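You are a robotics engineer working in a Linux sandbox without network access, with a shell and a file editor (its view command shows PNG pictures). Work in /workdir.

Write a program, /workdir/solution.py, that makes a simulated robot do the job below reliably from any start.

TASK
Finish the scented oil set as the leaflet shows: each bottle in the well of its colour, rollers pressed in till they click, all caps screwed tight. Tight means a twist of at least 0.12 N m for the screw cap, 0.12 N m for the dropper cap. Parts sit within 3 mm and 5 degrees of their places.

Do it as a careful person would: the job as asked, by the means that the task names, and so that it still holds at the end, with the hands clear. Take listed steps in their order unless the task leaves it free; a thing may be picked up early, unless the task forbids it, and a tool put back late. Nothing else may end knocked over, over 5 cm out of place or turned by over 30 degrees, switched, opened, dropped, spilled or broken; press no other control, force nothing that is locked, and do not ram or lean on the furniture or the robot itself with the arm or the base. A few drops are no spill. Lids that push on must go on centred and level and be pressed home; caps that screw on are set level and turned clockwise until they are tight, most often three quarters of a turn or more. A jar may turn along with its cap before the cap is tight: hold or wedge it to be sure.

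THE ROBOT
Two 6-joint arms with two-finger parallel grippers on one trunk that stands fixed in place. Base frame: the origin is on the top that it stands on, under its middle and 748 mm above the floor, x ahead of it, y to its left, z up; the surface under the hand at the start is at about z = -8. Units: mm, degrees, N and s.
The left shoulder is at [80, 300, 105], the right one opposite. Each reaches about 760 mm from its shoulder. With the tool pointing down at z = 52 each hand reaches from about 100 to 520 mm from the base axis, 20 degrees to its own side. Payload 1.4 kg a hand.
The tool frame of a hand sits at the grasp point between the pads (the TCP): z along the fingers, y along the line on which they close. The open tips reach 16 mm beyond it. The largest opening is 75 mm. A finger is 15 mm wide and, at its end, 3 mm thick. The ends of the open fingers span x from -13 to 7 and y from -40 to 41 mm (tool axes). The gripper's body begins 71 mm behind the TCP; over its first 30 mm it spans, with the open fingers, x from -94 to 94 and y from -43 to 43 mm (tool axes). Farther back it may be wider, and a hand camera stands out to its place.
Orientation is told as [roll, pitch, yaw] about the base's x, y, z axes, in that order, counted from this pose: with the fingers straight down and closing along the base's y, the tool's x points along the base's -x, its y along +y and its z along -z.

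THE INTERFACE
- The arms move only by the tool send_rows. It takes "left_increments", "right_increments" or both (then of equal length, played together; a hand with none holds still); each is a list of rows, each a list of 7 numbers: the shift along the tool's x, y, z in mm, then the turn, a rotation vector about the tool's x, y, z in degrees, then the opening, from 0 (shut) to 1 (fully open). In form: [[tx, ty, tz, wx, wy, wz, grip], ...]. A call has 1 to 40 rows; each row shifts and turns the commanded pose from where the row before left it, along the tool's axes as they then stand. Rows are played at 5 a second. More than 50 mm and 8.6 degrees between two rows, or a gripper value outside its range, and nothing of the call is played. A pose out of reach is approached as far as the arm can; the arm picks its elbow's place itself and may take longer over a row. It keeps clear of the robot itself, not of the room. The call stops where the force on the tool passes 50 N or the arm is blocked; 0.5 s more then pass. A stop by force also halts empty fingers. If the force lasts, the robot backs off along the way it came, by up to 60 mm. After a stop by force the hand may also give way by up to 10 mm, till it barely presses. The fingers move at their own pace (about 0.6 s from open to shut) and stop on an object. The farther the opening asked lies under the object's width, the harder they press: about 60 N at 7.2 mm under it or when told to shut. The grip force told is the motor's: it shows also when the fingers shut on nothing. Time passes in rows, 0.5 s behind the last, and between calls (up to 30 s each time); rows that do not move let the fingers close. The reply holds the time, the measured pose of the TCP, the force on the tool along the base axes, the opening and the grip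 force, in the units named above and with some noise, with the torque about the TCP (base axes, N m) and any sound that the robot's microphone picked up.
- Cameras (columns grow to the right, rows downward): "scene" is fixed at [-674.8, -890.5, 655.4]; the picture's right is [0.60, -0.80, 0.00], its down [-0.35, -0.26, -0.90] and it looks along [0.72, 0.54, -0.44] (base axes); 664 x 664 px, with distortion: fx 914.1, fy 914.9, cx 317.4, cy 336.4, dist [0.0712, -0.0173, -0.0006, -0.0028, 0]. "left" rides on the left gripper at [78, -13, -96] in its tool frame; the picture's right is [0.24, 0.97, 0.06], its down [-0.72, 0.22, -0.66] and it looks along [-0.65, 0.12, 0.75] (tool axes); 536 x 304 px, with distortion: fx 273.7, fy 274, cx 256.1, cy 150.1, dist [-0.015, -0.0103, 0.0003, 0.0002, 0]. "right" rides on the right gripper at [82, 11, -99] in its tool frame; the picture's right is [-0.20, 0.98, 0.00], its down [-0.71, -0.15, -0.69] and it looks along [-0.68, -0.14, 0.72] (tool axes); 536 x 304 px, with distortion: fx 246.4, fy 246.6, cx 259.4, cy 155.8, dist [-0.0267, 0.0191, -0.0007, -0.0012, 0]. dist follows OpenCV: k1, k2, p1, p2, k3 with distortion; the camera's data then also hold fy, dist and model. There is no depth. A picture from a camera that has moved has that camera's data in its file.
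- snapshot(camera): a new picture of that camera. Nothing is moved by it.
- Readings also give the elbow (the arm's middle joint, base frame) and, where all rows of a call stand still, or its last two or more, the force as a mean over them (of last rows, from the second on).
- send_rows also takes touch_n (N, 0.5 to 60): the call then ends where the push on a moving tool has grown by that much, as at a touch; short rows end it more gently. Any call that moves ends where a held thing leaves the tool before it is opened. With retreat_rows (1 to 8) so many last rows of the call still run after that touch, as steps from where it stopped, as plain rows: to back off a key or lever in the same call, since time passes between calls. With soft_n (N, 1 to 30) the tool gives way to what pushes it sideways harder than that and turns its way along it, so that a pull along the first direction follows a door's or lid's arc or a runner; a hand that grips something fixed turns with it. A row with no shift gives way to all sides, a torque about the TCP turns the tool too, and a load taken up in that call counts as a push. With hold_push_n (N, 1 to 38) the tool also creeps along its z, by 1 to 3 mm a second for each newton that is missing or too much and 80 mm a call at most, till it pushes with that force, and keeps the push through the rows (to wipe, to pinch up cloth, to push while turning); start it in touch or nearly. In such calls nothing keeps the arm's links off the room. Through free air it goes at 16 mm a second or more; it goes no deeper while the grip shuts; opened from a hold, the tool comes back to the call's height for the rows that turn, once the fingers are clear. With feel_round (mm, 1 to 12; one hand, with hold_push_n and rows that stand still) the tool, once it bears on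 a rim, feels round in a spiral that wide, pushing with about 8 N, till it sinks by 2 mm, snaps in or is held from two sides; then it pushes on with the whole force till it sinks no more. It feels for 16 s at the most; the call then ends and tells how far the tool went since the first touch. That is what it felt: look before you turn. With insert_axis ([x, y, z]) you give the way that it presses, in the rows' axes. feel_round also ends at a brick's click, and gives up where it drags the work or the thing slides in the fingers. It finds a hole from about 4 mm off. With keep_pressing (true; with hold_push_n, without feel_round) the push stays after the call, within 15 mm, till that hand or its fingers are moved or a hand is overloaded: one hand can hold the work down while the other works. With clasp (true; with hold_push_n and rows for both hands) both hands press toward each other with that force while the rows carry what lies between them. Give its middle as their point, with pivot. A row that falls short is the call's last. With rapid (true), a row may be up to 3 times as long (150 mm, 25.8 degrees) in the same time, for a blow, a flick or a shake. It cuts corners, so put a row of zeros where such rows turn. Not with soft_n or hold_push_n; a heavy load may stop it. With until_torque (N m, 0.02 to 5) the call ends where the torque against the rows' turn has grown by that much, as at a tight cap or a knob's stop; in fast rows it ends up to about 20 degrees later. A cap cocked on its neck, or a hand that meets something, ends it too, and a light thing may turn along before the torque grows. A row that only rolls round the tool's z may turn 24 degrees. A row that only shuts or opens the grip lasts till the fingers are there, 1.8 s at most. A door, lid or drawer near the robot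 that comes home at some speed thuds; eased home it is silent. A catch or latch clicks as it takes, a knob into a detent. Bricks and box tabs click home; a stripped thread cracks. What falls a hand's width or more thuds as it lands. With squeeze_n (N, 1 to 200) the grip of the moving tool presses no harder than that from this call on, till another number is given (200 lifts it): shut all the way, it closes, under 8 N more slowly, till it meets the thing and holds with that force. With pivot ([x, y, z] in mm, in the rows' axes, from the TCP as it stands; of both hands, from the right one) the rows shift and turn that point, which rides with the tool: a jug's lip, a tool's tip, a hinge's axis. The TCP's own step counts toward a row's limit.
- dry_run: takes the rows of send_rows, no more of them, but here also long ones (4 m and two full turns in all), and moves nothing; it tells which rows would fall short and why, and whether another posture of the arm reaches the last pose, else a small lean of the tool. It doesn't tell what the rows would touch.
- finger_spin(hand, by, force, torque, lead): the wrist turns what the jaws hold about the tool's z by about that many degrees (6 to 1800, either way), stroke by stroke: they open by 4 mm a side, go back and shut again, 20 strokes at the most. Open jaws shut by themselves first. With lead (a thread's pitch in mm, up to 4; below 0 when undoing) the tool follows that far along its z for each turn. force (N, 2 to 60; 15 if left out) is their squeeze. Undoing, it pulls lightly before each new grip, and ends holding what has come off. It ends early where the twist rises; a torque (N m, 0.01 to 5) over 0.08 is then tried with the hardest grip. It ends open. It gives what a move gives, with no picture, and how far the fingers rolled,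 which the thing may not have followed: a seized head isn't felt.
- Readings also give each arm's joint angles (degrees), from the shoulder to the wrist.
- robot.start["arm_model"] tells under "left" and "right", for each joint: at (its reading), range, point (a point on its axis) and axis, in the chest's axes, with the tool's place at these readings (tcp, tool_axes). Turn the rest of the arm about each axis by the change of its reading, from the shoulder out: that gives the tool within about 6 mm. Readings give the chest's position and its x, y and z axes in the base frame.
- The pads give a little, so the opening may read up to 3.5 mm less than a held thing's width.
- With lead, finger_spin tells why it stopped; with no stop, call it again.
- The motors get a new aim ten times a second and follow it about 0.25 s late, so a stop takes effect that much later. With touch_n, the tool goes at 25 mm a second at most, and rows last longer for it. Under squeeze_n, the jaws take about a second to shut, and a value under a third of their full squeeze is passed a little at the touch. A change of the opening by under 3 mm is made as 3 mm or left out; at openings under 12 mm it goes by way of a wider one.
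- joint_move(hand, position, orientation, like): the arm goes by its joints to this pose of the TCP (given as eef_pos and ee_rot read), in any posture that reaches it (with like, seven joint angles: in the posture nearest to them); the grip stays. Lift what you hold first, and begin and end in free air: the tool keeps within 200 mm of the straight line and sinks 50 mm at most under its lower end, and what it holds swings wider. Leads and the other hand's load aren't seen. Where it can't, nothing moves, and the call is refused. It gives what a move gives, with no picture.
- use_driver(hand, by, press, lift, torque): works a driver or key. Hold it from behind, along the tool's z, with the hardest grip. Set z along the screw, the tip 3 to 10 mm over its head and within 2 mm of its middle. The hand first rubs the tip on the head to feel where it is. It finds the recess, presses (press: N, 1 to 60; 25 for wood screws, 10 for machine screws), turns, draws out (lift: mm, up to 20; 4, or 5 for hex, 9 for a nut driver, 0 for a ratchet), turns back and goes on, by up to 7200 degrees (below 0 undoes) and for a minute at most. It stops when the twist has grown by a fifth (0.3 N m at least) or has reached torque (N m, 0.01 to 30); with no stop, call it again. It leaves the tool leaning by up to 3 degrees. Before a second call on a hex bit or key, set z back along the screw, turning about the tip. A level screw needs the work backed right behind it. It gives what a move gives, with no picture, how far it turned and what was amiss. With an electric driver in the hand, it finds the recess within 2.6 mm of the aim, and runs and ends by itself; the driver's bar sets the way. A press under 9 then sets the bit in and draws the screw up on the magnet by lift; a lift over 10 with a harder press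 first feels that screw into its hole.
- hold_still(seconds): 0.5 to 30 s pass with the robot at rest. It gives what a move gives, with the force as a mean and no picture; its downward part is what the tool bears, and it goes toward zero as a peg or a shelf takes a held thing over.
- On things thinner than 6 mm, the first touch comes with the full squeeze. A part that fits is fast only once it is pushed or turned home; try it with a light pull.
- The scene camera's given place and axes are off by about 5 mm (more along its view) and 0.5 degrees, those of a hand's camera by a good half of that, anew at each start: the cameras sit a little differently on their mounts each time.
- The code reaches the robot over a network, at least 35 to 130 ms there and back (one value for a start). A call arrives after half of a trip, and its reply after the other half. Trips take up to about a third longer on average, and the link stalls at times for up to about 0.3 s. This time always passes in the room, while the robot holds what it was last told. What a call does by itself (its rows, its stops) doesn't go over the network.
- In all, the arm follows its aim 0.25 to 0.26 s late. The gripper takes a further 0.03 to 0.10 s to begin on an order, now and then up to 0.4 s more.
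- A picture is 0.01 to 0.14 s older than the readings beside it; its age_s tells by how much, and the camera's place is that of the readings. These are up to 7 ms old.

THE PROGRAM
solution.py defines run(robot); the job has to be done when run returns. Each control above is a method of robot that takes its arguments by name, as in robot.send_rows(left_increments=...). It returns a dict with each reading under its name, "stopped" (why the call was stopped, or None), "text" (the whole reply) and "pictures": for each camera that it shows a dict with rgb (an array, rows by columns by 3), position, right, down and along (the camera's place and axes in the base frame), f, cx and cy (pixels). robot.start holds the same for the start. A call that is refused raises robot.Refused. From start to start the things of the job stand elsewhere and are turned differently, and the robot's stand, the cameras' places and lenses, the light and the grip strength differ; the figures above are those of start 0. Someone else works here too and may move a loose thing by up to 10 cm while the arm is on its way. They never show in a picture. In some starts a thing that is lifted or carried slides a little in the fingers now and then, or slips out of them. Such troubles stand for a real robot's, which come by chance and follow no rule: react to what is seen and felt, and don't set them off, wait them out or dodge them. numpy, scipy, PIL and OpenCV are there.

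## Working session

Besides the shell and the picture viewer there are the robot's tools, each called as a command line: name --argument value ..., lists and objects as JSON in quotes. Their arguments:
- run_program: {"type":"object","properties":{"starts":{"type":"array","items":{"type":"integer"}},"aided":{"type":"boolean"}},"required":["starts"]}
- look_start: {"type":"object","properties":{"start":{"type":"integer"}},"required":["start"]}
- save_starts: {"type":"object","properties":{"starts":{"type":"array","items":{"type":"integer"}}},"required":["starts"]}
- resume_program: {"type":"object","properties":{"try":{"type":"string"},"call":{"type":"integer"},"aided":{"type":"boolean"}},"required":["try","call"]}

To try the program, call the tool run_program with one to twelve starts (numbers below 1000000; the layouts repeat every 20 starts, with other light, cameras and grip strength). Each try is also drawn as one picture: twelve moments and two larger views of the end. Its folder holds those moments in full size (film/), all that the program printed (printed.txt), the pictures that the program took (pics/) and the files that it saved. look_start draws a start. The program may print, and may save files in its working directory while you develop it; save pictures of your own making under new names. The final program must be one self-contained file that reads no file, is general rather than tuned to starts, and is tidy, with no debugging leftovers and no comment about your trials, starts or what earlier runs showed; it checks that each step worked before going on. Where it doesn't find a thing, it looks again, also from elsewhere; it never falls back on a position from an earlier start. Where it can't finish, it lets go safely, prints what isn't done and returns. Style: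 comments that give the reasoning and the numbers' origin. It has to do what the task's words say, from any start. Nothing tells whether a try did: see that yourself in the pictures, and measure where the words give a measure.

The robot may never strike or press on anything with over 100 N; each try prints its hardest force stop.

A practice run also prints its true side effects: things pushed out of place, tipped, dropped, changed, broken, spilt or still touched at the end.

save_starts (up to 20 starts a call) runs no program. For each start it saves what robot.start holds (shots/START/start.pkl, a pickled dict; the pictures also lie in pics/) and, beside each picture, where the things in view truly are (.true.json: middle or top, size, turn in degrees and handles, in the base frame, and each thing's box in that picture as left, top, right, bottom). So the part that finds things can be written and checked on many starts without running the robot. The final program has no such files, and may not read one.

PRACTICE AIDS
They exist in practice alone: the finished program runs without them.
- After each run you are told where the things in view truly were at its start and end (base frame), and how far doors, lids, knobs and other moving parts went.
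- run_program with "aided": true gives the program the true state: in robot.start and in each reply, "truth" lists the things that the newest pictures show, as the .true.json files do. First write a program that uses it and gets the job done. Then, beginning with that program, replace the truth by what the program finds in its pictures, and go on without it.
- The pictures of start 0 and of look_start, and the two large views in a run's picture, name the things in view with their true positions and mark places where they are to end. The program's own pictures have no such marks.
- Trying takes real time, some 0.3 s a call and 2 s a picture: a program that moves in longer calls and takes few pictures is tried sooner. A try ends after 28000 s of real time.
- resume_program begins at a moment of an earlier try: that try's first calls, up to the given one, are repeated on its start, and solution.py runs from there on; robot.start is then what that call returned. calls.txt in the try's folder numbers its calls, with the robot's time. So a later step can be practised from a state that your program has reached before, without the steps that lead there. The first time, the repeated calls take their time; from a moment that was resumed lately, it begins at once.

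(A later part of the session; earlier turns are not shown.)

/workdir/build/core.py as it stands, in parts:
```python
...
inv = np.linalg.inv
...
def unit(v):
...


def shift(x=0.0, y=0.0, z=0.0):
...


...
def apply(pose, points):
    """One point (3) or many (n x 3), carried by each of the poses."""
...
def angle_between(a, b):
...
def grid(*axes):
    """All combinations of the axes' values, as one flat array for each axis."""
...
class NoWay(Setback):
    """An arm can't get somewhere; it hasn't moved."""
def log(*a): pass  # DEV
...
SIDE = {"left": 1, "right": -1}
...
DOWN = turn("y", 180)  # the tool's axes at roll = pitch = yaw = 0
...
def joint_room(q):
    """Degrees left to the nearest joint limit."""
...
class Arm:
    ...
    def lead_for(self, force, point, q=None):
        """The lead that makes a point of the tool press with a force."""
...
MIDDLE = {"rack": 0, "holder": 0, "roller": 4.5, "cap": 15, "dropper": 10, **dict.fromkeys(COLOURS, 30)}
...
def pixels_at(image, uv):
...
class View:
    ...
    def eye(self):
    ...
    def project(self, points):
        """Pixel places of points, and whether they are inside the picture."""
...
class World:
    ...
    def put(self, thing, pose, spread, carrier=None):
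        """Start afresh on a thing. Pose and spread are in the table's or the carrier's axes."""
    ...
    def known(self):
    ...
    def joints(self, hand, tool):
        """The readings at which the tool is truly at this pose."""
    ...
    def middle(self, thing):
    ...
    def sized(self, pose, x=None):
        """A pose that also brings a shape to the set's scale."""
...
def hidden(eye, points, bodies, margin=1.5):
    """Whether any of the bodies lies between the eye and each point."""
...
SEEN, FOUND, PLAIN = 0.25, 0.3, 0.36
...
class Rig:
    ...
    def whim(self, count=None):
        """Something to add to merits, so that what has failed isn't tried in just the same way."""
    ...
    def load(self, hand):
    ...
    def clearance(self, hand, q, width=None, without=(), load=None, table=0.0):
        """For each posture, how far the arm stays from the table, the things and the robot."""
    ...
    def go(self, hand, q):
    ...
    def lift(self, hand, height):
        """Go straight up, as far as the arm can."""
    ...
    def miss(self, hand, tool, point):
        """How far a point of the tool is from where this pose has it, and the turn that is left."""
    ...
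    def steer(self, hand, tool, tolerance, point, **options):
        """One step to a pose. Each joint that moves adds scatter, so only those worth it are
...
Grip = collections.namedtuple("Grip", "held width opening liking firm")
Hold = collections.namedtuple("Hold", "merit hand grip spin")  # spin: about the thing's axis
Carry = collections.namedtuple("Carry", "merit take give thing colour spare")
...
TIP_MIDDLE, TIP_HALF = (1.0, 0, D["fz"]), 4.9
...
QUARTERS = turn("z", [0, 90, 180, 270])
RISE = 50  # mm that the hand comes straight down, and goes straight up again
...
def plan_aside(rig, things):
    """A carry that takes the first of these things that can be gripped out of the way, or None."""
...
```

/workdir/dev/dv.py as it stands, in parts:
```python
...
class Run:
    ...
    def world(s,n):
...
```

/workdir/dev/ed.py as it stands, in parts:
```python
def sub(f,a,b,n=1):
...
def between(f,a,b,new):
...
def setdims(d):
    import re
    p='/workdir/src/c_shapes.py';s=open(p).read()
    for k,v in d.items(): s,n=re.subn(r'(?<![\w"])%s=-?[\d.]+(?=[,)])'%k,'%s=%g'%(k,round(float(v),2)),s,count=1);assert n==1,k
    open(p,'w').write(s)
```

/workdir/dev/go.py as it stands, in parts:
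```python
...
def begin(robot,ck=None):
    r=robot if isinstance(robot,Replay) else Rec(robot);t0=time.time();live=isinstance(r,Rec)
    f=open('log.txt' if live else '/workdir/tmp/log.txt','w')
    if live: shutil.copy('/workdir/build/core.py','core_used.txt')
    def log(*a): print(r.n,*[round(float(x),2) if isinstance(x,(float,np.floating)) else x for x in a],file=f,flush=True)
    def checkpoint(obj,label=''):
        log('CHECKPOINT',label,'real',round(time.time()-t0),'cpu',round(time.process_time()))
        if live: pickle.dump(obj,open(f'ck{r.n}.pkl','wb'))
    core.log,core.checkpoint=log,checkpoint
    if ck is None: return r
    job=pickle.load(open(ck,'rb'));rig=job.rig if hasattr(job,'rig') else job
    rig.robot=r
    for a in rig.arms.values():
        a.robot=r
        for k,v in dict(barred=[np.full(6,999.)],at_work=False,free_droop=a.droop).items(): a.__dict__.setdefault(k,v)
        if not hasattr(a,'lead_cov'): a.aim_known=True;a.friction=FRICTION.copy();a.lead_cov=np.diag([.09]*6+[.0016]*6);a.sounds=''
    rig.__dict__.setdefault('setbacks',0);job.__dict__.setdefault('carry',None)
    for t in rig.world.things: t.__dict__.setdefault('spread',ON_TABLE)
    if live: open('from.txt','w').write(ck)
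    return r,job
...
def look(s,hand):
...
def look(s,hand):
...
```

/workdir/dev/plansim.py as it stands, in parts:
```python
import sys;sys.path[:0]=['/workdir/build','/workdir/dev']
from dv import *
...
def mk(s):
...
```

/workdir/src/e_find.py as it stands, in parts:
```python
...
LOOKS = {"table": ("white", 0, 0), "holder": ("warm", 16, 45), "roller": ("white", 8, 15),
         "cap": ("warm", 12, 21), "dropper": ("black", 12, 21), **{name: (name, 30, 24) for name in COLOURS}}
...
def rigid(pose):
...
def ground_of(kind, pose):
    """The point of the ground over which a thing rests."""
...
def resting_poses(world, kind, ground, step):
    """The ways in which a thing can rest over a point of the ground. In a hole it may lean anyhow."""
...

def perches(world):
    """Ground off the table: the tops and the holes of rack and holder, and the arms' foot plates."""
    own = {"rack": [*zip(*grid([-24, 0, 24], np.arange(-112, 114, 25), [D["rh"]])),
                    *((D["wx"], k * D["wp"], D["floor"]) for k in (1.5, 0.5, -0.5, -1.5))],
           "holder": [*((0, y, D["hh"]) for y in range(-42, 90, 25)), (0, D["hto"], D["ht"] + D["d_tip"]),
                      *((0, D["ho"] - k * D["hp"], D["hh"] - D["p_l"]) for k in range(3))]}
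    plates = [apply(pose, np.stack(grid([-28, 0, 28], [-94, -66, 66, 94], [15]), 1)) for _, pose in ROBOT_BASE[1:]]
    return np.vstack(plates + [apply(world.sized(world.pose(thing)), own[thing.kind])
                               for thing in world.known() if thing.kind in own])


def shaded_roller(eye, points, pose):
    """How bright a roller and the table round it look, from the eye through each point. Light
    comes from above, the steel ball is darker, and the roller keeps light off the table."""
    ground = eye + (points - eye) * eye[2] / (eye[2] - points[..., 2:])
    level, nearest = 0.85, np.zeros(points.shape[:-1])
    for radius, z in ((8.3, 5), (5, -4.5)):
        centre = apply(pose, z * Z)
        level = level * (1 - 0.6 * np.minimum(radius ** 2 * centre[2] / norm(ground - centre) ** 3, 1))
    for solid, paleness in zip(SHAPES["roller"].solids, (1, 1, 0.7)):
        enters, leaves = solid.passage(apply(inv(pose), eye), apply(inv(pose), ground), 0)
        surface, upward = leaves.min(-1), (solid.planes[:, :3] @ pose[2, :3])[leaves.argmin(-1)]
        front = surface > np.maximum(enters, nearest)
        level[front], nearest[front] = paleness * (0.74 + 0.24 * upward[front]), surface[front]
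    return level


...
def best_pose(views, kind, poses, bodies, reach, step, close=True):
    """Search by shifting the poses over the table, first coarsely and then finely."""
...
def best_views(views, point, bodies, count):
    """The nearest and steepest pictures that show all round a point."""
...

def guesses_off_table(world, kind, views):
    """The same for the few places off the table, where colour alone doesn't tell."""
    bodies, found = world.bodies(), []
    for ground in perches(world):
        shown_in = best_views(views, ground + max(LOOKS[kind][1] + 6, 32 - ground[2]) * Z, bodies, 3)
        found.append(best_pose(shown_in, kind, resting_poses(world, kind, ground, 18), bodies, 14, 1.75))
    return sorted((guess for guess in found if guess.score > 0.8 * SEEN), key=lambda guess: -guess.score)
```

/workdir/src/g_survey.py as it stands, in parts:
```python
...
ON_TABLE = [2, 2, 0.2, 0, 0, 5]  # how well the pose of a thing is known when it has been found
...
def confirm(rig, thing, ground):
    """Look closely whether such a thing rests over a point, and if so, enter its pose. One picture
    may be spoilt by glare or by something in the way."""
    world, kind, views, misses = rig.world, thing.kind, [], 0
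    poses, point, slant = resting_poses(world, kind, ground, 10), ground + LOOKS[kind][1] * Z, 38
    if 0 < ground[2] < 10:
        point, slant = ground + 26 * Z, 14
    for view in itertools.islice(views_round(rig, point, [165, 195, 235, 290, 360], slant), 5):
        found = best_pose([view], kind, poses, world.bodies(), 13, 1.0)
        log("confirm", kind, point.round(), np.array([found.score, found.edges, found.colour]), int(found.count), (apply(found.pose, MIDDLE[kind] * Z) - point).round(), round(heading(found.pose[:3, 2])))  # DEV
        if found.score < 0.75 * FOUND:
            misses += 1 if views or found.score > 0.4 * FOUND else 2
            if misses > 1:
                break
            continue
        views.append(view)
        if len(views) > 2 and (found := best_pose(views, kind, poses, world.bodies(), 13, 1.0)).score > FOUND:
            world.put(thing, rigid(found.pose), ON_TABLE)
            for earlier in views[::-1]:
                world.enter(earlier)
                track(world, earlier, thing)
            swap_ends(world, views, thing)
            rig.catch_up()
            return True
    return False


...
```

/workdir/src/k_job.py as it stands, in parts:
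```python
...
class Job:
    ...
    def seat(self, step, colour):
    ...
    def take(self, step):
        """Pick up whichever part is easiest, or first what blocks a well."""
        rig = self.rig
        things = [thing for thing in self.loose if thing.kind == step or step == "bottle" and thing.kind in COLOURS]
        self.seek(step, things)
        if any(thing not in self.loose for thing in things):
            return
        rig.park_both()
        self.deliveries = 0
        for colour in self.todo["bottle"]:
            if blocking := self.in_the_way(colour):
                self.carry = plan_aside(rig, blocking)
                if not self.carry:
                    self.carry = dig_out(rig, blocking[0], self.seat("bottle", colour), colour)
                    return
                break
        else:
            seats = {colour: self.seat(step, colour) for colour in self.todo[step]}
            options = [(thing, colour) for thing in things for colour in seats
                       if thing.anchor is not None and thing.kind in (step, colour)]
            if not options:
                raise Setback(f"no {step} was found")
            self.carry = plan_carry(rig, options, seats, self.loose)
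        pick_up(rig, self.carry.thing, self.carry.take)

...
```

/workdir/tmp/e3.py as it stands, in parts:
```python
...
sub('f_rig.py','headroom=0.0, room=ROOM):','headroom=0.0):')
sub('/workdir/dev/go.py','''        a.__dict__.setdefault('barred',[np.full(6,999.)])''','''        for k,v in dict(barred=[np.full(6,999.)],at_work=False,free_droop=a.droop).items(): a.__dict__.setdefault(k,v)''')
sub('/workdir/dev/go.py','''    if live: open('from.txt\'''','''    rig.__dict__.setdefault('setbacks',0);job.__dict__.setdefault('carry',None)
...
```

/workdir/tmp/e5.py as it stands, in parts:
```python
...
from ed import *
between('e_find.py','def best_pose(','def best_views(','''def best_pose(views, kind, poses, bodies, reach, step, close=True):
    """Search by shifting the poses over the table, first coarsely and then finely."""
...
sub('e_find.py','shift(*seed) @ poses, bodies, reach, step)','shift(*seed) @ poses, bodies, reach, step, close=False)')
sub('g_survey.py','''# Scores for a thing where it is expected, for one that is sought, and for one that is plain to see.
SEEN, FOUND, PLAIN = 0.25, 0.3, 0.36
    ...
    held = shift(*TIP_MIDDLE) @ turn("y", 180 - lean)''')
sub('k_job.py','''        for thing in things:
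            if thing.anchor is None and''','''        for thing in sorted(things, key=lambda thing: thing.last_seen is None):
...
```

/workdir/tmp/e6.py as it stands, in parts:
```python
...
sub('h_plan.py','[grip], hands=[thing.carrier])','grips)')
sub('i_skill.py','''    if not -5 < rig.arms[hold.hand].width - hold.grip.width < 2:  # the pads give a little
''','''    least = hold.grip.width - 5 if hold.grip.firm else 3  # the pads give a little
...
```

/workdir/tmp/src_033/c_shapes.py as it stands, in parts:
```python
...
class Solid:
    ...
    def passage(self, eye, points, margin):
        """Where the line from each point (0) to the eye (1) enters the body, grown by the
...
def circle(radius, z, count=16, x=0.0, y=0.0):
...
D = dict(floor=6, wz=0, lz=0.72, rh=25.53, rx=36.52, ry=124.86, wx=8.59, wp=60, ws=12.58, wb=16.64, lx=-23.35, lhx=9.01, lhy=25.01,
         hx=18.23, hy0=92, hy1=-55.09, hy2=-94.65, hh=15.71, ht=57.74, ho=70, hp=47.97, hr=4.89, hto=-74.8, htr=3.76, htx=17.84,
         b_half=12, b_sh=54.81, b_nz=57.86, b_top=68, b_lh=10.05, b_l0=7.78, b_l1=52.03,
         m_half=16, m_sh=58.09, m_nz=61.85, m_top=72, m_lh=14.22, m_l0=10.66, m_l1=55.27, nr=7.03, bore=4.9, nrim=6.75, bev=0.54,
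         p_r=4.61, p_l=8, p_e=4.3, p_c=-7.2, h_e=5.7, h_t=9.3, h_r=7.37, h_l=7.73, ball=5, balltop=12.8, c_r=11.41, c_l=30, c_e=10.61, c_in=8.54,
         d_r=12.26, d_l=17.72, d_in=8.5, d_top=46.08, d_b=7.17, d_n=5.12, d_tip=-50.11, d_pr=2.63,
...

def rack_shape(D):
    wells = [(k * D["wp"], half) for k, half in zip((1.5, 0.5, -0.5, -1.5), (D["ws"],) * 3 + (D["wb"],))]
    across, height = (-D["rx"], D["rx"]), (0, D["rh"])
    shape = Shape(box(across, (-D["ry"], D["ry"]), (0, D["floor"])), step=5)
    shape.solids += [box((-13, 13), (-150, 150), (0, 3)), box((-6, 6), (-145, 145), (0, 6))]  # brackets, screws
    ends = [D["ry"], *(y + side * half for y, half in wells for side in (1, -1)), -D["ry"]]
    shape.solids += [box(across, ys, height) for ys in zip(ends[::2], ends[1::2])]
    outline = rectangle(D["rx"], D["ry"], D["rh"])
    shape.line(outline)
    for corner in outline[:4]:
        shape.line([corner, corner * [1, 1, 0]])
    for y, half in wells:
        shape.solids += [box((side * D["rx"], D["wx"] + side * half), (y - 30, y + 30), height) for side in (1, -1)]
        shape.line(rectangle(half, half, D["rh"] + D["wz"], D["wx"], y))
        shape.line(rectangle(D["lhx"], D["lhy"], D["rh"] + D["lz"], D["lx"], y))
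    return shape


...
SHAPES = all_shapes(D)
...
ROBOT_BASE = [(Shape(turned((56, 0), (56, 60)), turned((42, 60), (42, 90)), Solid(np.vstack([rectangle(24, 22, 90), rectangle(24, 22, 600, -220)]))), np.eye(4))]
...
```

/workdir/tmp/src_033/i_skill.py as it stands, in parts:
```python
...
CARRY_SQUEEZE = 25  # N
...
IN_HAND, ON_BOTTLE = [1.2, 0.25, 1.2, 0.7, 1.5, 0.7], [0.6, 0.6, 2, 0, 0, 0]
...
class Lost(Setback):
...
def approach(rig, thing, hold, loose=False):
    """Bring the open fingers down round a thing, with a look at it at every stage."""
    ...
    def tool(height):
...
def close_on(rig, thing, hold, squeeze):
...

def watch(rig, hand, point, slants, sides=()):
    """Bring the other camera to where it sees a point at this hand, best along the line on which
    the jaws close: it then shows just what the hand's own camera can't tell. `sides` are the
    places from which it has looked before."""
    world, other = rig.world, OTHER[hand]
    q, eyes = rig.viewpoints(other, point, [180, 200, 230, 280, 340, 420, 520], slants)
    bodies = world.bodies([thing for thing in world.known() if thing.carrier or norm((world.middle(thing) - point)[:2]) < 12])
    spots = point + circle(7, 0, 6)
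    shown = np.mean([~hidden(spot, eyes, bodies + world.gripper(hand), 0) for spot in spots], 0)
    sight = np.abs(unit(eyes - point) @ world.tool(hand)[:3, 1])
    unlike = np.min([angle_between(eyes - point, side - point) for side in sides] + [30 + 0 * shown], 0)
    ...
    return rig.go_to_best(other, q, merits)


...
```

View /workdir/tmp/a.png

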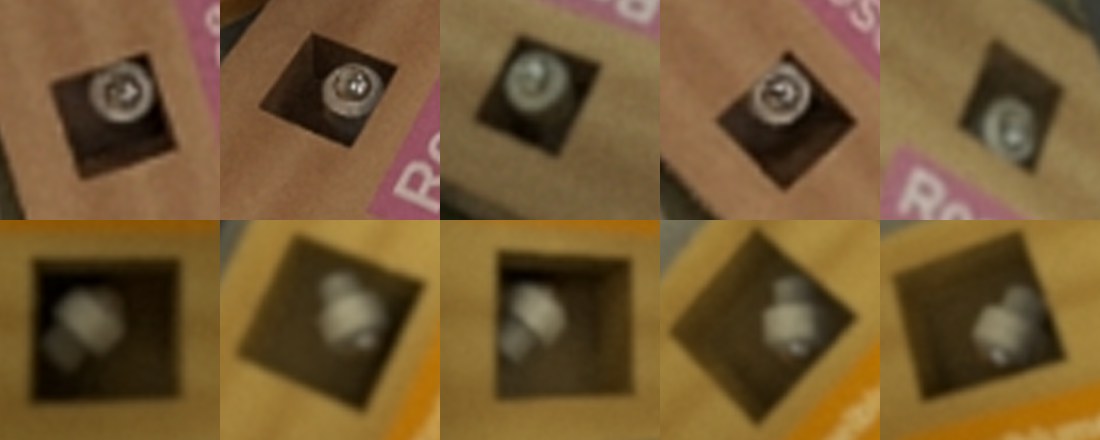

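```bash
cd /workdir && sed -n 1,83p src/d_world.py; sed -n 128,148p src/d_world.py; sed -n 185,200p src/d_world.py
```

```text
# ----------------------------------------------------------------------------------------
# Pictures, and the estimate of where everything is.
# ----------------------------------------------------------------------------------------
# Colours: hue with its leeway in degrees, then saturation and brightness (the table's is 1),
# each as the value that doesn't fit at all and the value that fits fully.
TINTS = {"dark": (0, 180, (-1, 0), (0.65, 0.42)), "black": (0, 180, (0.5, 0.3), (0.6, 0.45)),
         "white": (0, 180, (0.28, 0.16), (0.45, 0.65)), "pale": (0, 180, (0.36, 0.22), (0.3, 0.48)),
         "warm": (35, 28, (0.2, 0.35), (0.2, 0.35)),
         "lavender": (272, 21, (0.12, 0.27), (0.25, 0.4)), "rose": (340, 21, (0.12, 0.27), (0.25, 0.4)),
         "mint": (127, 38, (0.12, 0.27), (0.25, 0.4)), "marigold": (30, 17, (0.12, 0.27), (0.25, 0.4))}


def ramp(value, zero, one):
    return np.clip((value - zero) / (one - zero), 0, 1)


def pixels_at(image, uv):
    flat = uv.reshape(-1, uv.shape[-2], 2).astype(np.float32)
    found = cv2.remap(image, flat, None, cv2.INTER_LINEAR, borderMode=cv2.BORDER_REPLICATE)
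    return found.reshape(uv.shape[:-1] + image.shape[2:])


def kept_awhile(method):
    """A property that is stored for the last few pictures only, as it takes megabytes."""
    return property(functools.lru_cache(2)(method))


class View:
    """One picture of a hand camera, with the readings of both arms at that moment."""

    def __init__(self, hand, picture, postures):
        self.hand, self.postures, self.rgb = hand, postures, picture["rgb"]
        self.focal = np.array([picture["f"], picture.get("fy", picture["f"])])
        self.centre = np.array([picture["cx"], picture["cy"]])
        self.distortion = picture.get("dist", np.zeros(5))
        self.size = np.array(self.rgb.shape[1::-1])
        self.pose = None  # the camera's place, set by World
        self.hands = []  # the grippers as they stood, for what they hide

    @property
    def eye(self):
        return self.pose[:3, 3]

    @kept_awhile
    def image(self):
        """Colours as shares of the table's, which takes out the light and the camera's cast.
        The table is the brighter part of what is smooth and nearly grey."""
        image = cv2.GaussianBlur(self.rgb.astype(np.float32), (0, 0), 0.7)
        small = image[::4, ::4].reshape(-1, 3)
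        small = small[small.min(1) > 0.55 * small.max(1)]
        level = small.mean(1)
        return image / np.median(small[level >= 0.7 * np.percentile(level, 90)], 0)

    @kept_awhile
    def slopes(self):
        return [cv2.Sobel(self.image, -1, *order, scale=1 / 8) for order in ((1, 0), (0, 1))]

    @property
    def busy(self):
        return cv2.magnitude(*(cv2.cvtColor(slope, cv2.COLOR_RGB2GRAY) for slope in self.slopes))

    def edge_maps(self):
        """For eight directions across an edge, how much each pixel looks like one (0 to 255)."""
        maps = []
        for angle in np.arange(8) * np.pi / 8:
            strength = edge_strength(*self.slopes, np.cos(angle), np.sin(angle))
            crest = strength / (cv2.dilate(strength, np.ones((3, 3))) + 1e-6)
            maps.append(255 * crest ** 2 * strength ** 2 / (strength ** 2 + 0.025 ** 2))
        return np.array(maps, np.uint8)

    def tints(self):
        return cv2.cvtColor(cv2.convertScaleAbs(self.image, alpha=160), cv2.COLOR_RGB2HSV_FULL)

    def colour(self, name):
        """How well each pixel fits a colour (0 to 255)."""
        hue, leeway, saturation, brightness = TINTS[name]
        levels = np.arange(256)
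        fits = np.dstack([ramp(np.abs((levels * 360 / 256 - hue + 180) % 360 - 180), leeway + 15, leeway),
                          ramp(levels / 255, *saturation), 255 * ramp(levels / 160, *brightness)])
        return functools.reduce(np.multiply, cv2.split(cv2.LUT(self.tints, fits.astype(np.float32))))

class Thing:
    """Something on the table or, with a carrier, in that hand. Its pose is the anchor,
    nudged by six numbers of the estimate."""

    def __init__(self, kind, slot):
        self.kind, self.slot, self.shape = kind, slot, SHAPES[kind]
        self.anchor = self.spread = self.carrier = self.last_seen = None


# What lies between the motors' readings and the truth: (usual value, spread) of each term.
ARM_ERRORS = {
    "base": ([0, 0, 1, 0, -1.2, 0], [4, 4, 6, 0.3, 0.5, 0.3]),  # against the table's top, z = 0
    "zero": (0, [1, 0.6, 0.6, 2.5, 2, 2.5]),  # of each joint, degrees
    "gain": (0, 0.0015),
    "sag": ([0, 0.06, 0.045, 0.41, 0.82, 0.82], [0, 0.03, 0.03, 0.15, 0.25, 0]),  # degrees a N m
    "play": ([0.14, 0.03, 0.02, 0.03, 0.03, 0.05], 0.025),  # a link trails its motor
    "mount": (0, [2.3, 2.3, 4, 0.25, 0.25, 0.2]),  # of the camera
    "slack": (0, [0.06, 0.05, 0.05, 0.06, 0.06, 0.08]),  # the rest, new with each posture
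}
SURPRISE = 100  # a fit that asks for more change than this has most likely taken the wrong edges

    def add(self, kind):
        self.things.append(Thing(kind, self.reserve(np.zeros(6), np.zeros(6))))
        return self.things[-1]

    def put(self, thing, pose, spread, carrier=None):
        """Start afresh on a thing. Pose and spread are in the table's or the carrier's axes."""
        thing.anchor, thing.spread, thing.carrier = pose, spread, carrier
        self.x[thing.slot] = self.cov[thing.slot] = self.cov[:, thing.slot] = 0
        root = np.kron(np.eye(2), pose[:3, :3].T) * spread
        self.cov[np.ix_(thing.slot, thing.slot)] = root @ root.T

    def lose(self, thing):
        if thing.anchor is not None:
            thing.last_seen = self.middle(thing) * [1, 1, 0]
        thing.anchor = thing.carrier = None
```

```bash
cd /workdir && cat > tmp/e.py <<'E'
import sys;sys.path[:0]=['/workdir/dev']
from ed import *
sub('c_shapes.py','''def rack_shape(D):
    wells = [(k * D["wp"], half) for k, half in zip((1.5, 0.5, -0.5, -1.5), (D["ws"],) * 3 + (D["wb"],))]
''','''WELLS = [(k * D["wp"], half) for k, half in zip((1.5, 0.5, -0.5, -1.5), (D["ws"],) * 3 + (D["wb"],))]


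def rack_shape(D):
    wells = WELLS
''')
between('e_find.py','def perches(world):','def shaded_roller','''def shows_pale(views, rack, y, half):
    """Whether something pale lies in a well. The brightest tenth of an empty well has at most 0.7
    of the brightness of the wood round it; with a roller in it, 1.2."""
    mouth, across = np.array([D["wx"], y, D["rh"]]), np.arange(2.5 - half, half - 2.4)
    inside, wood = (apply(rack, mouth + points) for points in (np.stack(grid(across, across, [0]), 1), circle(1.42 * half + 2, 0)))
    shown_in = [view for view in views if view.project(wood)[1].all() and not hidden(view.eye, wood, view.hands).any()]
    shares = [pixels_at(view.image, view.project(inside)[0]) / np.median(pixels_at(view.image, view.project(wood)[0]), 0)
              for view in sorted(shown_in, key=lambda view: -unit(view.eye - wood.mean(0))[2])[:6]]
    return sum(np.percentile(share.max(1), 90) > 0.85 for share in shares) > len(shares) / 3


def perches(world, kind, views):
    """Ground off the table: the holes and the tops of rack and holder, and the arms' foot plates."""
    found = []
    for thing in world.known():
        pose = world.sized(world.pose(thing))
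        if thing.kind == "rack":
            found += [apply(pose, (D["wx"], y, D["floor"])) for y, half in WELLS
                      if kind != "roller" or shows_pale(views, pose, y, half)]
            found += [apply(pose, np.stack(grid([-24, 0, 24], np.arange(-112, 114, 25), [D["rh"]]), 1))]
        if thing.kind == "holder":
            found += [apply(pose, (0, y, D["hh"])) for y in range(-42, 90, 25)]
            found += [apply(pose, (0, D["hto"], D["ht"] + D["d_tip"]))] * (kind == "dropper")
            found += [apply(pose, (0, D["ho"] - k * D["hp"], D["hh"] - D["p_l"])) for k in range(3)] * (kind == "roller")
    found += [apply(pose, np.stack(grid([-28, 0, 28], [-94, -66, 66, 94], [15]), 1)) for _, pose in ROBOT_BASE[1:]]
    return np.vstack(found)


def stands_out(views, kind, pose, bodies):
    """Print and edges can pass for a thing. But a true one differs from the ground that it hides,
    which other pictures show. Returns the usual ratio between the two."""
    shape, ratios = SHAPES[kind], [np.ones(10)]
    points = apply(pose, np.vstack(list(shape.spots.values())) * [0.6, 0.6, 1])
    for view in views:
        table = view.eye + (points - view.eye) * view.eye[2] / (view.eye[2] - points[:, 2:])
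        passages = [solid.passage(apply(inv(place), view.eye), apply(inv(place), table), 0)
                    for body, place in bodies for solid in body.solids]
        nearest = np.max([leaves.min(1) * (enters < leaves.min(1)) for enters, leaves in passages], 0)
        ground, own = table + nearest[:, None] * (view.eye - table), pixels_at(view.image, view.project(points)[0])
        seen = view.project(points)[1] & ~hidden(view.eye, points, bodies + view.hands, 0)
        for other in views:
            uv, shown = other.project(ground)
            shown &= seen & ~hidden(other.eye, ground, [(shape, pose)] + other.hands) & ~hidden(other.eye, ground, bodies, -0.5)
            ratios.append(np.exp(np.abs(np.log((own + 0.08) / (pixels_at(other.image, uv) + 0.08))).max(1))[shown])
    return np.median(np.concatenate(ratios))


''')
between('e_find.py','def guesses_off_table',None,'''def guesses_off_table(world, kind, views):
    """The same for the few places off the table, where colour alone doesn't tell."""
    bodies, found = world.bodies(), []
    for ground in perches(world, kind, views):
        shown_in = best_views(views, ground + max(LOOKS[kind][1] + 6, 32 - ground[2]) * Z, bodies, 8)
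        guess = best_pose(shown_in[:3], kind, resting_poses(world, kind, ground, 18), bodies, 14, 1.75)
        if guess.score > 0.8 * SEEN:
            found.append(guess._replace(count=stands_out(shown_in, kind, guess.pose, bodies)))
    return sorted(found, key=lambda guess: -guess.score)


''')
E
python3 tmp/e.py && ./build.sh && cat > tmp/w2.py <<'E'
import sys;sys.path[:0]=['/workdir/dev']
from plansim import *
for s,k in eval(sys.argv[1]):
    c=load(s);job=mk(s);w=job.world;V=c['views']+c['close'];t0=time.time()
    G=guesses_off_table(w,k,V);f=lambda g:f'{g.score:.2f}/{g.count:.2f}@{ground_of(k,g.pose).astype(int).tolist()}t{int(angle_between(g.pose[:3,2],Z))}'.replace(' ','')
    print(s,k,*map(f,G[:2]),'|',*map(f,sorted(G,key=lambda g:-g.count)[:3]),len(G),int(time.time()-t0),'true:',*[f'{stands_out(best_views(V,w.middle(t)+6*Z,w.bodies([t]),8),k,w.sized(w.pose(t)),w.bodies([t])):.2f}' for t in w.known() if t.kind==k])
E
(python3 tmp/w2.py "[(6,'roller'),(0,'roller'),(3,'cap'),(4,'dropper')]" & python3 tmp/w2.py "[(12,'roller'),(9,'roller'),(7,'cap'),(8,'mint')]"; wait)
```

```text
12 roller 0.33/2.94@[299,188,6]t157 0.33/1.00@[45,405,15]t90 | 0.33/2.94@[299,188,6]t157 0.28/1.49@[75,-197,15]t90 0.21/1.32@[100,-225,15]t90 23 11 true: 1.24 1.12
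9 roller 0.39/1.00@[25,241,15]t134 0.32/1.00@[38,-251,15]t134 | 0.23/1.19@[346,-131,8]t90 0.21/1.16@[356,-110,16]t134 0.22/1.12@[304,46,26]t134 14 10 true: 1.31 1.37 1.30
7 cap 0.48/1.00@[66,411,15]t180 0.39/1.00@[293,129,5]t90 | 0.21/1.33@[270,58,24]t90 0.23/1.27@[305,75,5]t67 0.24/1.23@[291,101,24]t90 25 13 true: 1.70 1.74 1.63
8 mint 0.25/1.13@[263,77,5]t157 | 0.25/1.13@[263,77,5]t157 1 7 true: 2.10
6 roller 0.38/1.00@[57,207,15]t134 0.35/1.00@[89,405,15]t90 | 0.30/2.34@[288,-118,6]t44 0.22/1.21@[250,-157,25]t134 0.23/1.17@[333,-331,7]t90 21 10 true: 1.18 1.42
0 roller 0.43/1.17@[260,-417,7]t90 0.40/1.16@[101,240,15]t90 | 0.21/1.44@[19,408,15]t90 0.21/1.35@[99,-240,15]t90 0.24/1.23@[219,-145,24]t90 33 14 true: 1.18 1.14 1.34
3 cap 0.43/1.00@[331,92,5]t112 0.43/1.17@[339,210,5]t90 | 0.20/1.19@[326,35,24]t90 0.43/1.17@[339,210,5]t90 0.21/1.17@[324,90,24]t90 17 10 true: 1.70 1.68 1.69
4 dropper 0.31/1.00@[102,250,15]t90 0.28/1.00@[30,-370,15]t97 | 0.31/1.00@[102,250,15]t90 0.28/1.00@[30,-370,15]t97 2 8 true: 3.26
```

```bash
cd /workdir && cat > tmp/e.py <<'E'
import sys;sys.path[:0]=['/workdir/dev']
from ed import *
between('e_find.py','def shows_pale','def stands_out','''def perches(world, kind):
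    """Ground off the table: the holes and the tops of rack and holder, and the arms' foot plates."""
    holes = {"dropper": [(0, D["hto"], D["ht"] + D["d_tip"])],
             "roller": [(0, D["ho"] - k * D["hp"], D["hh"] - D["p_l"]) for k in range(3)]}
    own = {"rack": [*((D["wx"], y, D["floor"]) for y, _ in WELLS), *zip(*grid([-24, 0, 24], np.arange(-112, 114, 25), [D["rh"]]))],
           "holder": holes.get(kind, []) + [(0, y, D["hh"]) for y in range(-42, 90, 25)]}
    plates = [apply(pose, np.stack(grid([-28, 0, 28], [-94, -66, 66, 94], [15]), 1)) for _, pose in ROBOT_BASE[1:]]
    return np.vstack(plates + [apply(world.sized(world.pose(thing)), own[thing.kind])
                               for thing in world.known() if thing.kind in own])


''')
sub('e_find.py','def stands_out(views, kind, pose, bodies):','def stands_out(views, kind, found, bodies):')
sub('e_find.py','''which other pictures show. Returns the usual ratio between the two."""
    shape, ratios = SHAPES[kind], [np.ones(10)]''','''which other pictures show. A phantom does by a fifth, or by a half if it fits poorly."""
    shape, pose, ratios = SHAPES[kind], found.pose, [np.ones(10)]''')
sub('e_find.py','''    return np.median(np.concatenate(ratios))
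''','''    log("  stands", found.score, np.median(np.concatenate(ratios)), len(np.concatenate(ratios))) if len(views) < 6 else 0  # DEV
    return found.score * (np.median(np.concatenate(ratios)) - 1) > 0.12
''')
sub('e_find.py','perches(world, kind, views)','perches(world, kind)')
sub('e_find.py','''        if guess.score > 0.8 * SEEN:
            found.append(guess._replace(count=stands_out(shown_in, kind, guess.pose, bodies)))''','''        if guess.score > 0.7 * SEEN and stands_out(shown_in, kind, guess, bodies):
            found.append(guess)''')
sub('g_survey.py','''            world.put(thing, rigid(found.pose), ON_TABLE)
            for earlier''','''            if ground[2] and not stands_out(views, kind, found, world.bodies()):
                continue
            world.put(thing, rigid(found.pose), ON_TABLE)
            for earlier''')
sub('i_skill.py','''def watch(rig''','''def feel_down(rig, hand, tool):
    """Lower the empty hand toward a pose till it bears. Returns how high over the pose it stays."""
    target = height = -rig.miss(hand, tool, TIP_MIDDLE)[2]
    while 0.5 < height < target + 4.5 and target > -3:
        target -= 1.2
        rig.steer(hand, shift(z=target) @ tool, (0.35, 0.35, 0.6, 1.5, 1.5, 1.5), TIP_MIDDLE,
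                  contact=rig.arms[hand].lead_for(3 * Z, TIP_MIDDLE))
        height = -rig.miss(hand, tool, TIP_MIDDLE)[2]
    log("  feel", height, rig.miss(hand, tool, TIP_MIDDLE)[:3] @ tool[:3, :2], rig.arms[hand].width, rig.arms[hand].force)  # DEV
    return height


def dig_out(rig, thing, well, half):
    """Take a thing out of a well, where it lies too near the walls for the fingers to go round it.
    They go in as far as they can and pinch what they reach. That draws the thing to the middle,
    so that they get deeper the next time."""
    world, deepest = rig.world, well.entry - 6

    def opening(depth):
        return 2 * (half - D["ft0"] - 0.18 * depth)  # the fingers thicken by 0.18 mm a mm

    choices = []
    for hand, mouth in itertools.product(SIDE, well.offset @ shift(z=well.entry) @ QUARTERS):
        x, y, _ = apply(inv(world.pose(well.host) @ mouth), world.middle(thing))
        tips = np.clip(x, TIP_HALF + 1.5 - half, half - TIP_HALF - deepest)  # room for their slanted edges
        grip = Grip(shift(*TIP_MIDDLE) @ DOWN @ shift(-tips, 0, -3), opening(0), opening(5), 0, False)
        q = world.joints(hand, shift(z=[5, RISE]) @ world.pose(well.host) @ mouth @ inv(grip.held))
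        if joint_room(q[0]) > 2 and joint_room(q[1]) > -6 and rig.clearance(hand, q, grip.opening, [thing]).min() > 4:
            choices.append(Hold(min(joint_room(q[0]), 16) / 8 - abs(x - tips) - abs(y) / 4 + rig.whim(), hand, grip, mouth))
            log("  dig choice", hand, x, y, tips, choices[-1].merit)  # DEV
    if not choices:
        raise NoWay(f"no grip on the {thing.kind} in the well")
    hold = max(choices, key=lambda hold: hold.merit)
    approach(rig, well.host, hold)
    hand, arm = hold.hand, rig.arms[hold.hand]
    bottom = shift(z=-3 - deepest) @ world.pose(well.host) @ hold.spin @ inv(hold.grip.held)
    for _ in range(7):
        depth = deepest - feel_down(rig, hand, bottom)
        arm.grip(0, squeeze_n=10)
        log("dig", depth, arm.width, rig.look(hand) and "")  # DEV
        if depth > 7 and arm.width > (5 if depth > deepest - 2 else 1.8 * world.scale * D["h_r"]):
            break
        arm.grip(opening(min(max(depth, 0) + 5, deepest)))
    close_on(rig, thing, hold, CARRY_SQUEEZE)
    held = inv(world.tool(hand)) @ world.pose(thing)
    world.put(thing, shift(y=-apply(held, MIDDLE[thing.kind] * Z)[1]) @ held, IN_HAND, hand)
    rig.lift(hand, RISE + 20)
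    return Carry(0, hold, None, thing, None, None)


def watch(rig''')
sub('k_job.py','''                self.carry = plan_aside(rig, blocking)
                if not self.carry:
                    self.carry = dig_out(rig, blocking[0], self.seat("bottle", colour), colour)
                    return
''','''                sunk = blocking[0].kind == "roller" and self.world.middle(blocking[0])[2] < D["rh"]
                self.carry = None if sunk else plan_aside(rig, blocking)
                if not self.carry:
                    half = self.world.scale * D["wb" if colour == "marigold" else "ws"]
                    self.carry = dig_out(rig, blocking[0], self.seat("bottle", colour), half)
                    return
''')
sub('/workdir/dev/go.py',"rig.__dict__.setdefault('setbacks',0);","rig.__dict__.setdefault('setbacks',0);rig.__dict__.setdefault('vain',collections.defaultdict(list));")
E
python3 tmp/e.py && ./build.sh && cat > tmp/w2.py <<'E'
import sys;sys.path[:0]=['/workdir/dev']
from plansim import *
for s,k in eval(sys.argv[1]):
    c=load(s);job=mk(s);w=job.world;V=c['views']+c['close'];t0=time.time()
    G=guesses_off_table(w,k,V);f=lambda g:f'{g.score:.2f}@{ground_of(k,g.pose).astype(int).tolist()}t{int(angle_between(g.pose[:3,2],Z))}'.replace(' ','')
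    print(s,k,*map(f,G[:4]),end='; ')
E
(python3 tmp/w2.py "[(s,'roller') for s in (6,0,1,2,3,4)]" & python3 tmp/w2.py "[(s,'roller') for s in (12,9,13,14,15,16)]"; wait); dev/use "" "JOB roller"; head -5 solution.py
```

```text
12 roller 0.33@[299,188,6]t157 0.28@[75,-197,15]t90 0.20@[40,-196,15]t90 0.20@[287,182,27]t90; 9 roller; 13 roller; 14 roller; 15 roller; 16 roller; 6 roller 0.30@[288,-118,6]t44; 0 roller; 1 roller; 2 roller 0.31@[100,190,15]t90 0.22@[99,237,15]t90; 3 roller 0.25@[99,385,15]t134; 4 roller; import sys;sys.path[:0]=['/workdir/build','/workdir/dev']
from go import *
CK=None
UNTIL='JOB roller'
def run(robot):
```

run_program --starts '[26,32]' --aided true

```text
start 26: the program ran to its end; ended at 768 s after 490 calls; force stops 0; side effects: none; picture: runs/034_start26/film.png
truly, at the start (base frame, mm): lavender oil bottle middle [232.0, 99.0, 27.0], turned 80.0 degrees; rose oil bottle middle [109.0, -16.0, 27.0], turned 26.0 degrees; mint oil bottle middle [101.0, 120.0, 27.0], turned -153.0 degrees; marigold oil bottle middle [356.0, -22.0, 29.0], turned -154.0 degrees; roller insert middle [282.0, -108.0, 10.0], turned 52.0 degrees; screw cap middle [187.0, -136.0, 5.0], turned -70.0 degrees; roller insert middle [230.0, -399.0, 0.0], turned -70.0 degrees; screw cap middle [229.0, -317.0, 5.0], turned -154.0 degrees; roller insert middle [328.0, -203.0, 0.0], turned -51.0 degrees; screw cap middle [333.0, -136.0, 4.0], turned -34.0 degrees; dropper cap middle [220.0, -185.0, 6.0], turned -99.0 degrees; leaflet middle [547.0, -174.0, 133.0], turned -89.0 degrees; camomile jar middle [656.0, 333.0, 70.0], turned -38.0 degrees; mint jar middle [618.0, -542.0, 70.0], turned -126.0 degrees
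truly, at the end (base frame, mm): lavender oil bottle middle [292.0, -43.0, 33.0], turned 84.0 degrees; rose oil bottle middle [286.0, -104.0, 33.0], turned 85.0 degrees; mint oil bottle middle [281.0, -164.0, 33.0], turned 175.0 degrees; marigold oil bottle middle [276.0, -225.0, 35.0], turned 174.0 degrees; roller insert middle [334.0, 126.0, 1.0], turned 147.0 degrees; screw cap middle [187.0, -136.0, 5.0], turned -70.0 degrees; roller insert middle [174.0, -317.0, 1.0], turned 28.0 degrees; screw cap middle [229.0, -317.0, 5.0], turned -154.0 degrees; roller insert middle [328.0, -203.0, 0.0], turned -51.0 degrees; screw cap middle [333.0, -136.0, 4.0], turned -34.0 degrees; dropper cap middle [220.0, -185.0, 6.0], turned -99.0 degrees; leaflet middle [547.0, -174.0, 133.0], turned -89.0 degrees; mint jar middle [618.0, -542.0, 70.0], turned -126.0 degrees
cut
{'roller': ['lavender', 'rose', 'mint'], 'cap': ['lavender', 'rose', 'mint'], 'dropper': ['marigold']} 582

start 32: the program ran to its end; ended at 1253 s after 788 calls; force stops 0; side effects: scent marigold is still touched; picture: runs/034_start32/film.png
truly, at the start (base frame, mm): lavender oil bottle middle [429.0, 569.0, 31.0], turned -168.0 degrees; rose oil bottle middle [366.0, 604.0, 31.0], turned -21.0 degrees; mint oil bottle middle [428.0, 250.0, 31.0], turned 161.0 degrees; marigold oil bottle middle [331.0, 444.0, 33.0], turned 168.0 degrees; roller insert middle [80.0, -21.0, 3.0], turned 115.0 degrees; screw cap middle [301.0, 16.0, 7.0], turned 171.0 degrees; screw cap middle [271.0, -174.0, 7.0], turned -144.0 degrees; roller insert middle [289.0, 198.0, 9.0], turned 51.0 degrees; screw cap middle [383.0, 197.0, 7.0], turned 138.0 degrees; dropper cap middle [286.0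, 85.0, 8.0], turned 128.0 degrees; lavender jar middle [638.0, -215.0, 64.0], turned -123.0 degrees; mint jar middle [619.0, -106.0, 65.0], turned -81.0 degrees; rose petal jar middle [701.0, -579.0, 64.0], turned -78.0 degrees
truly, at the end (base frame, mm): lavender oil bottle middle [282.0, 395.0, 38.0], turned -177.0 degrees; rose oil bottle middle [285.0, 331.0, 38.0], turned 3.0 degrees; mint oil bottle middle [288.0, 266.0, 38.0], turned -178.0 degrees; marigold oil bottle middle [280.0, 205.0, 148.0], turned 92.0 degrees; roller insert middle [80.0, -21.0, 3.0], turned 115.0 degrees; screw cap middle [301.0, 16.0, 7.0], turned 171.0 degrees; screw cap middle [271.0, -174.0, 7.0], turned -144.0 degrees; roller insert middle [283.0, 196.0, 9.0], turned 49.0 degrees; screw cap middle [383.0, 197.0, 7.0], turned 138.0 degrees; dropper cap middle [286.0, 85.0, 8.0], turned 128.0 degrees; leaflet middle [609.0, 373.0, 131.0], turned -86.0 degrees; copper helmet middle [282.0, -788.0, 25.0], turned -87.0 degrees; copper column middle [397.0, -772.0, 28.0], turned -87.0 degrees
cut
{'bottle': ['marigold'], 'roller': ['lavender', 'rose', 'mint'], 'cap': ['lavender', 'rose', 'mint'], 'dropper': ['marigold']} 992
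```

```bash
cd /workdir && dev/sm 034; for s in 26 32; do echo == $s; grep -E "dig|feel|stands|confirm roller|SETBACK" runs/034_start$s/log.txt | sed 's/  */ /g' | cut -c1-110 | head -46; done
```

```text
034_start26 298:mar>mar r-15 m13 h0.8 344:lav>lav l-15 m13 h0.1 388:min>min r0 m13 h-0.1 436:ros>ros l-15 m12 h-0.1
034_start32 320:mar>mar l0 m14 331:!left stopped: stopped in 359:min>min l-15 m13 h-0.2 406:lav>lav l-15 m13 h-0.3 451:ros>ros l-15 m13 h-0.3 495:mar>spare l-90 m8 538:mar>mar l-58 m10 596:!marigold doesn't go in taps22 634:!marigold doesn't go in 673:!marigold doesn't go in taps1 680:!marigold has slid in fingers 713:mar>mar l-58 m10 775:!marigold doesn't go in taps1 784:!out of left arm's reach
== 26
174 confirm roller [ 228. -405. 8.] [0.49 0. 0. ] 0 [ 4. -3. -1.] -20
176 confirm roller [ 228. -405. 8.] [0.04 0. 0. ] 0 [-6. 9. -1.] -140
178 confirm roller [ 228. -405. 8.] [0.07 0. 0. ] 0 [ 4. -7. -1.] 20
180 confirm roller [ 333. -212. 8.] [0.53 0.35 0.97] 142 [-2. 1. -1.] 127
182 confirm roller [ 333. -212. 8.] [0.45 0. 0. ] 0 [ 7. -4. -0.] -110
184 confirm roller [ 333. -212. 8.] [0.49 0.34 0.97] 150 [ 2. 3. -1.] 104
226 confirm roller [ 174. -322. 8.] [0.6 0.3 0.97] 144 [ 2. 1. -1.] 116
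228 confirm roller [ 174. -322. 8.] [0.57 0.31 0.96] 137 [ 1. -0. -1.] 110
230 confirm roller [ 174. -322. 8.] [0.46 0.31 0.94] 153 [ 2. 0. -1.] 121
230 stands 0.21 1.03 54
230 stands 0.26 1.02 54
230 stands 0.38 1.0 10
230 stands 0.24 1.0 10
230 stands 0.26 1.0 10
230 stands 0.36 1.0 10
230 stands 0.18 1.02 55
230 stands 0.28 1.0 10
232 confirm roller [ 293. -117. 32.] [0.58 0.62 0.89] 80 [ -3. 1. -13.] -32
234 confirm roller [ 293. -117. 32.] [0.45 0.46 0.94] 90 [ -1. 0. -18.] -26
236 confirm roller [ 293. -117. 32.] [0.48 0.51 0.9 ] 94 [ -3. -1. -18.] -96
236 stands 0.43 1.0 16
238 confirm roller [ 293. -117. 32.] [0.54 0.58 0.86] 100 [ -2. 3. -18.] 78
238 stands 0.44 1.72 21
240 dig choice right -4.31 -4.7 -5.96 -0.82
240 dig choice right -4.7 4.31 -5.96 -0.33
259 feel 10.3 [-0.59 -0.05] 18.1 [-1.9 -1.1 5.2]
261 dig 3.53 8.4 
268 feel 5.59 [ 0.81 -0.03] 16.7 [-2.7 -1.6 4.5]
270 dig 8.24 14.2 
== 32
175 confirm roller [ -11. -370. 8.] [0.3 0. 0. ] 0 [-13. -4. -0.] -170
177 confirm roller [ -11. -370. 8.] [0.26 0. 0. ] 0 [ 4. -13. 0.] 180
179 confirm roller [ -11. -370. 8.] [0.31 0. 0. ] 0 [-11. -10. -0.] -120
181 confirm roller [ -11. -370. 8.] [0.33 0. 0. ] 0 [-12. -3. -0.] -110
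183 confirm roller [ -11. -370. 8.] [0.31 0. 0. ] 0 [-7. -6. -0.] -100
185 confirm roller [ -83. -370. 8.] [0.29 0. 0. ] 0 [ 4. -4. -0.] -60
187 confirm roller [ -83. -370. 8.] [0.27 0. 0. ] 0 [-7. 4. -0.] -70
189 confirm roller [ -83. -370. 8.] [0.3 0. 0. ] 0 [-3. 8. -0.] -80
191 confirm roller [ -83. -370. 8.] [0.33 0. 0. ] 0 [-5. -2. -0.] 170
193 confirm roller [ -83. -370. 8.] [0.36 0. 0. ] 0 [-7. 7. -0.] 170
195 confirm roller [ 49. -498. 8.] [0.26 0. 0. ] 0 [-8. 5. -0.] 100
197 confirm roller [ 49. -498. 8.] [0.25 0. 0. ] 0 [ 8. 10. 0.] -90
199 confirm roller [ 49. -498. 8.] [0.32 0. 0. ] 0 [ 7. 3. -0.] 70
201 confirm roller [ 49. -498. 8.] [0.24 0. 0. ] 0 [ 0. 12. -0.] 170
203 confirm roller [ 49. -498. 8.] [0.28 0. 0. ] 0 [-10. -9. -0.] -160
207 confirm roller [377. 430. 8.] [0.21 0. 0. ] 0 [ 2. 3. -0.] -110
209 confirm roller [377. 430. 8.] [0.14 0. 0. ] 0 [ 3. -2. -0.] 0
213 confirm roller [383. -44. 8.] [0.39 0. 0. ] 0 [-2. 2. -0.] 140
215 confirm roller [383. -44. 8.] [0.7 0.44 0.96] 158 [-4. -1. -0.] 159
217 confirm roller [383. -44. 8.] [0.72 0.53 0.92] 151 [-4. -2. -0.] 156
263 confirm roller [ -11. -370. 8.] [0.28 0. 0. ] 0 [-11. -8. -0.] -60
265 confirm roller [ -11. -370. 8.] [0.18 0. 0. ] 0 [ 8. -13. 0.] -100
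267 confirm roller [ -11. -370. 8.] [0.3 0. 0. ] 0 [ -9. -11. -0.] -120
269 confirm roller [ -11. -370. 8.] [0.32 0. 0. ] 0 [-10. -4. -0.] -120
271 confirm roller [ -11. -370. 8.] [0.3 0. 0. ] 0 [-4. -8. -0.] -110
273 confirm roller [ -83. -370. 8.] [0.3 0. 0. ] 0 [ 6. -7. -0.] -70
275 confirm roller [ -83. -370. 8.] [0.26 0. 0. ] 0 [-3. 2. -0.] -70
277 confirm roller [ -83. -370. 8.] [0.29 0. 0. ] 0 [-1. 7. -0.] 170
279 confirm roller [ -83. -370. 8.] [0.3 0. 0. ] 0 [ 2. -7. -0.] -70
281 confirm roller [ -83. -370. 8.] [0.36 0. 0. ] 0 [-3. 6. -0.] 170
284 confirm roller [ 82. -21. 8.] [0.6 0.31 0.97] 138 [-2. 2. -0.] -59
286 confirm roller [ 82. -21. 8.] [0.68 0.41 0.97] 151 [-3. 2. -0.] -63
288 confirm roller [ 82. -21. 8.] [0.6 0.32 0.96] 135 [-1. 2. -0.] -70
290 confirm roller [ 49. -498. 8.] [0.28 0. 0. ] 0 [ 9. 5. -0.] 70
292 confirm roller [ 49. -498. 8.] [0.25 0. 0. ] 0 [-7. -7. -0.] -160
294 confirm roller [ 49. -498. 8.] [0.3 0. 0. ] 0 [ 2. 10. -0.] 10
296 confirm roller [ 49. -498. 8.] [0.36 0. 0. ] 0 [ -5. -12. -0.] -160
298 confirm roller [ 49. -498. 8.] [0.17 0. 0. ] 0 [12. 8. -0.] 150
302 confirm roller [479. 556. 8.] [0.18 0. 0. ] 0 [-1. -5. -0.] -110
304 confirm roller [479. 556. 8.] [0.18 0. 0. ] 0 [ 1. -13. 0.] 100
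304 stands 0.19 1.1 49
304 stands 0.21 1.0 10
304 stands 0.21 1.26 32
304 stands 0.21 1.0 17
304 stands 0.2 1.77 89
304 stands 0.42 1.0 14
```

```bash
cd /workdir && awk '$1>=304 && $1<=332' runs/034_start32/log.txt | grep -vE "stands.* 1\.[01][0-9]* |track|settle" | sed 's/  */ /g' | cut -c1-200 | head -30; dev/tr 034_start32 roller; dev/tr 034_start32 marigold
```

```text
304 confirm roller [479. 556. 8.] [0.18 0. 0. ] 0 [ 1. -13. 0.] 100
304 stands 0.21 1.26 32
304 stands 0.2 1.77 89
306 confirm roller [299. 186. 35.] [0.18 0.29 0.38] 130 [-9. -7. -0.] -128
308 confirm roller [299. 186. 35.] [0.3 0.37 0.63] 111 [-4. 12. 0.] -68
310 confirm roller [299. 186. 35.] [0.26 0.34 0.59] 143 [ 9. 5. -0.] 144
312 confirm roller [299. 186. 35.] [0.21 0.29 0.52] 153 [-6. -3. -0.] -32
316 confirm roller [ 103. -392. 23.] [0.17 0.22 0.56] 145 [-14. 10. 0.] -44
318 confirm roller [ 103. -392. 23.] [0.21 0.24 0.74] 137 [-3. -2. 0.] -120
320 CHECKPOINT JOB bottle real 434 cpu 110
320 plan marigold [351. 432. 32.] 13.65 left lean 0 slack 11 w 34 7.3 7.26 4 marigold
330 gripped 33.8 34.0
331 STOP ['stopped in row 11 (left hand): the held thing left the tool; the commanded pose is now the measured one']
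331 PRINT Setback: the left arm was stopped: stopped in row 11 (left hand): the held thing left the tool; the commanded pose is now the measured one
331 SETBACK the left arm was stopped: stopped in row 11 (left hand): the held thing left the tool; the commanded pose is now the measured one
4-784x213 [80,-21,3] t90; 4-731x211 [289,198,9] t90; 26-709x60 [382,-33,3] t90; 783-784x2 [283,196,9] t90
4-328x145 [331,444,33] t0; 339-503x37 [376,490,12] t90; 509-509x1 [406,415,27] t90; 511-511x1 [406,415,17] t90; 532-547x6 [409,414,12] t90; 558-728x8 [288,203,72] t1; 562-731x4 [291,205,66] t0; 680-680x1 [410,379,47] t15; 685-685x1 [413,345,26] t89; 691-691x1 [412,344,14] t89; 707-720x6 [415,342,12] t90; 783-784x2 [281,205,73] t28
```

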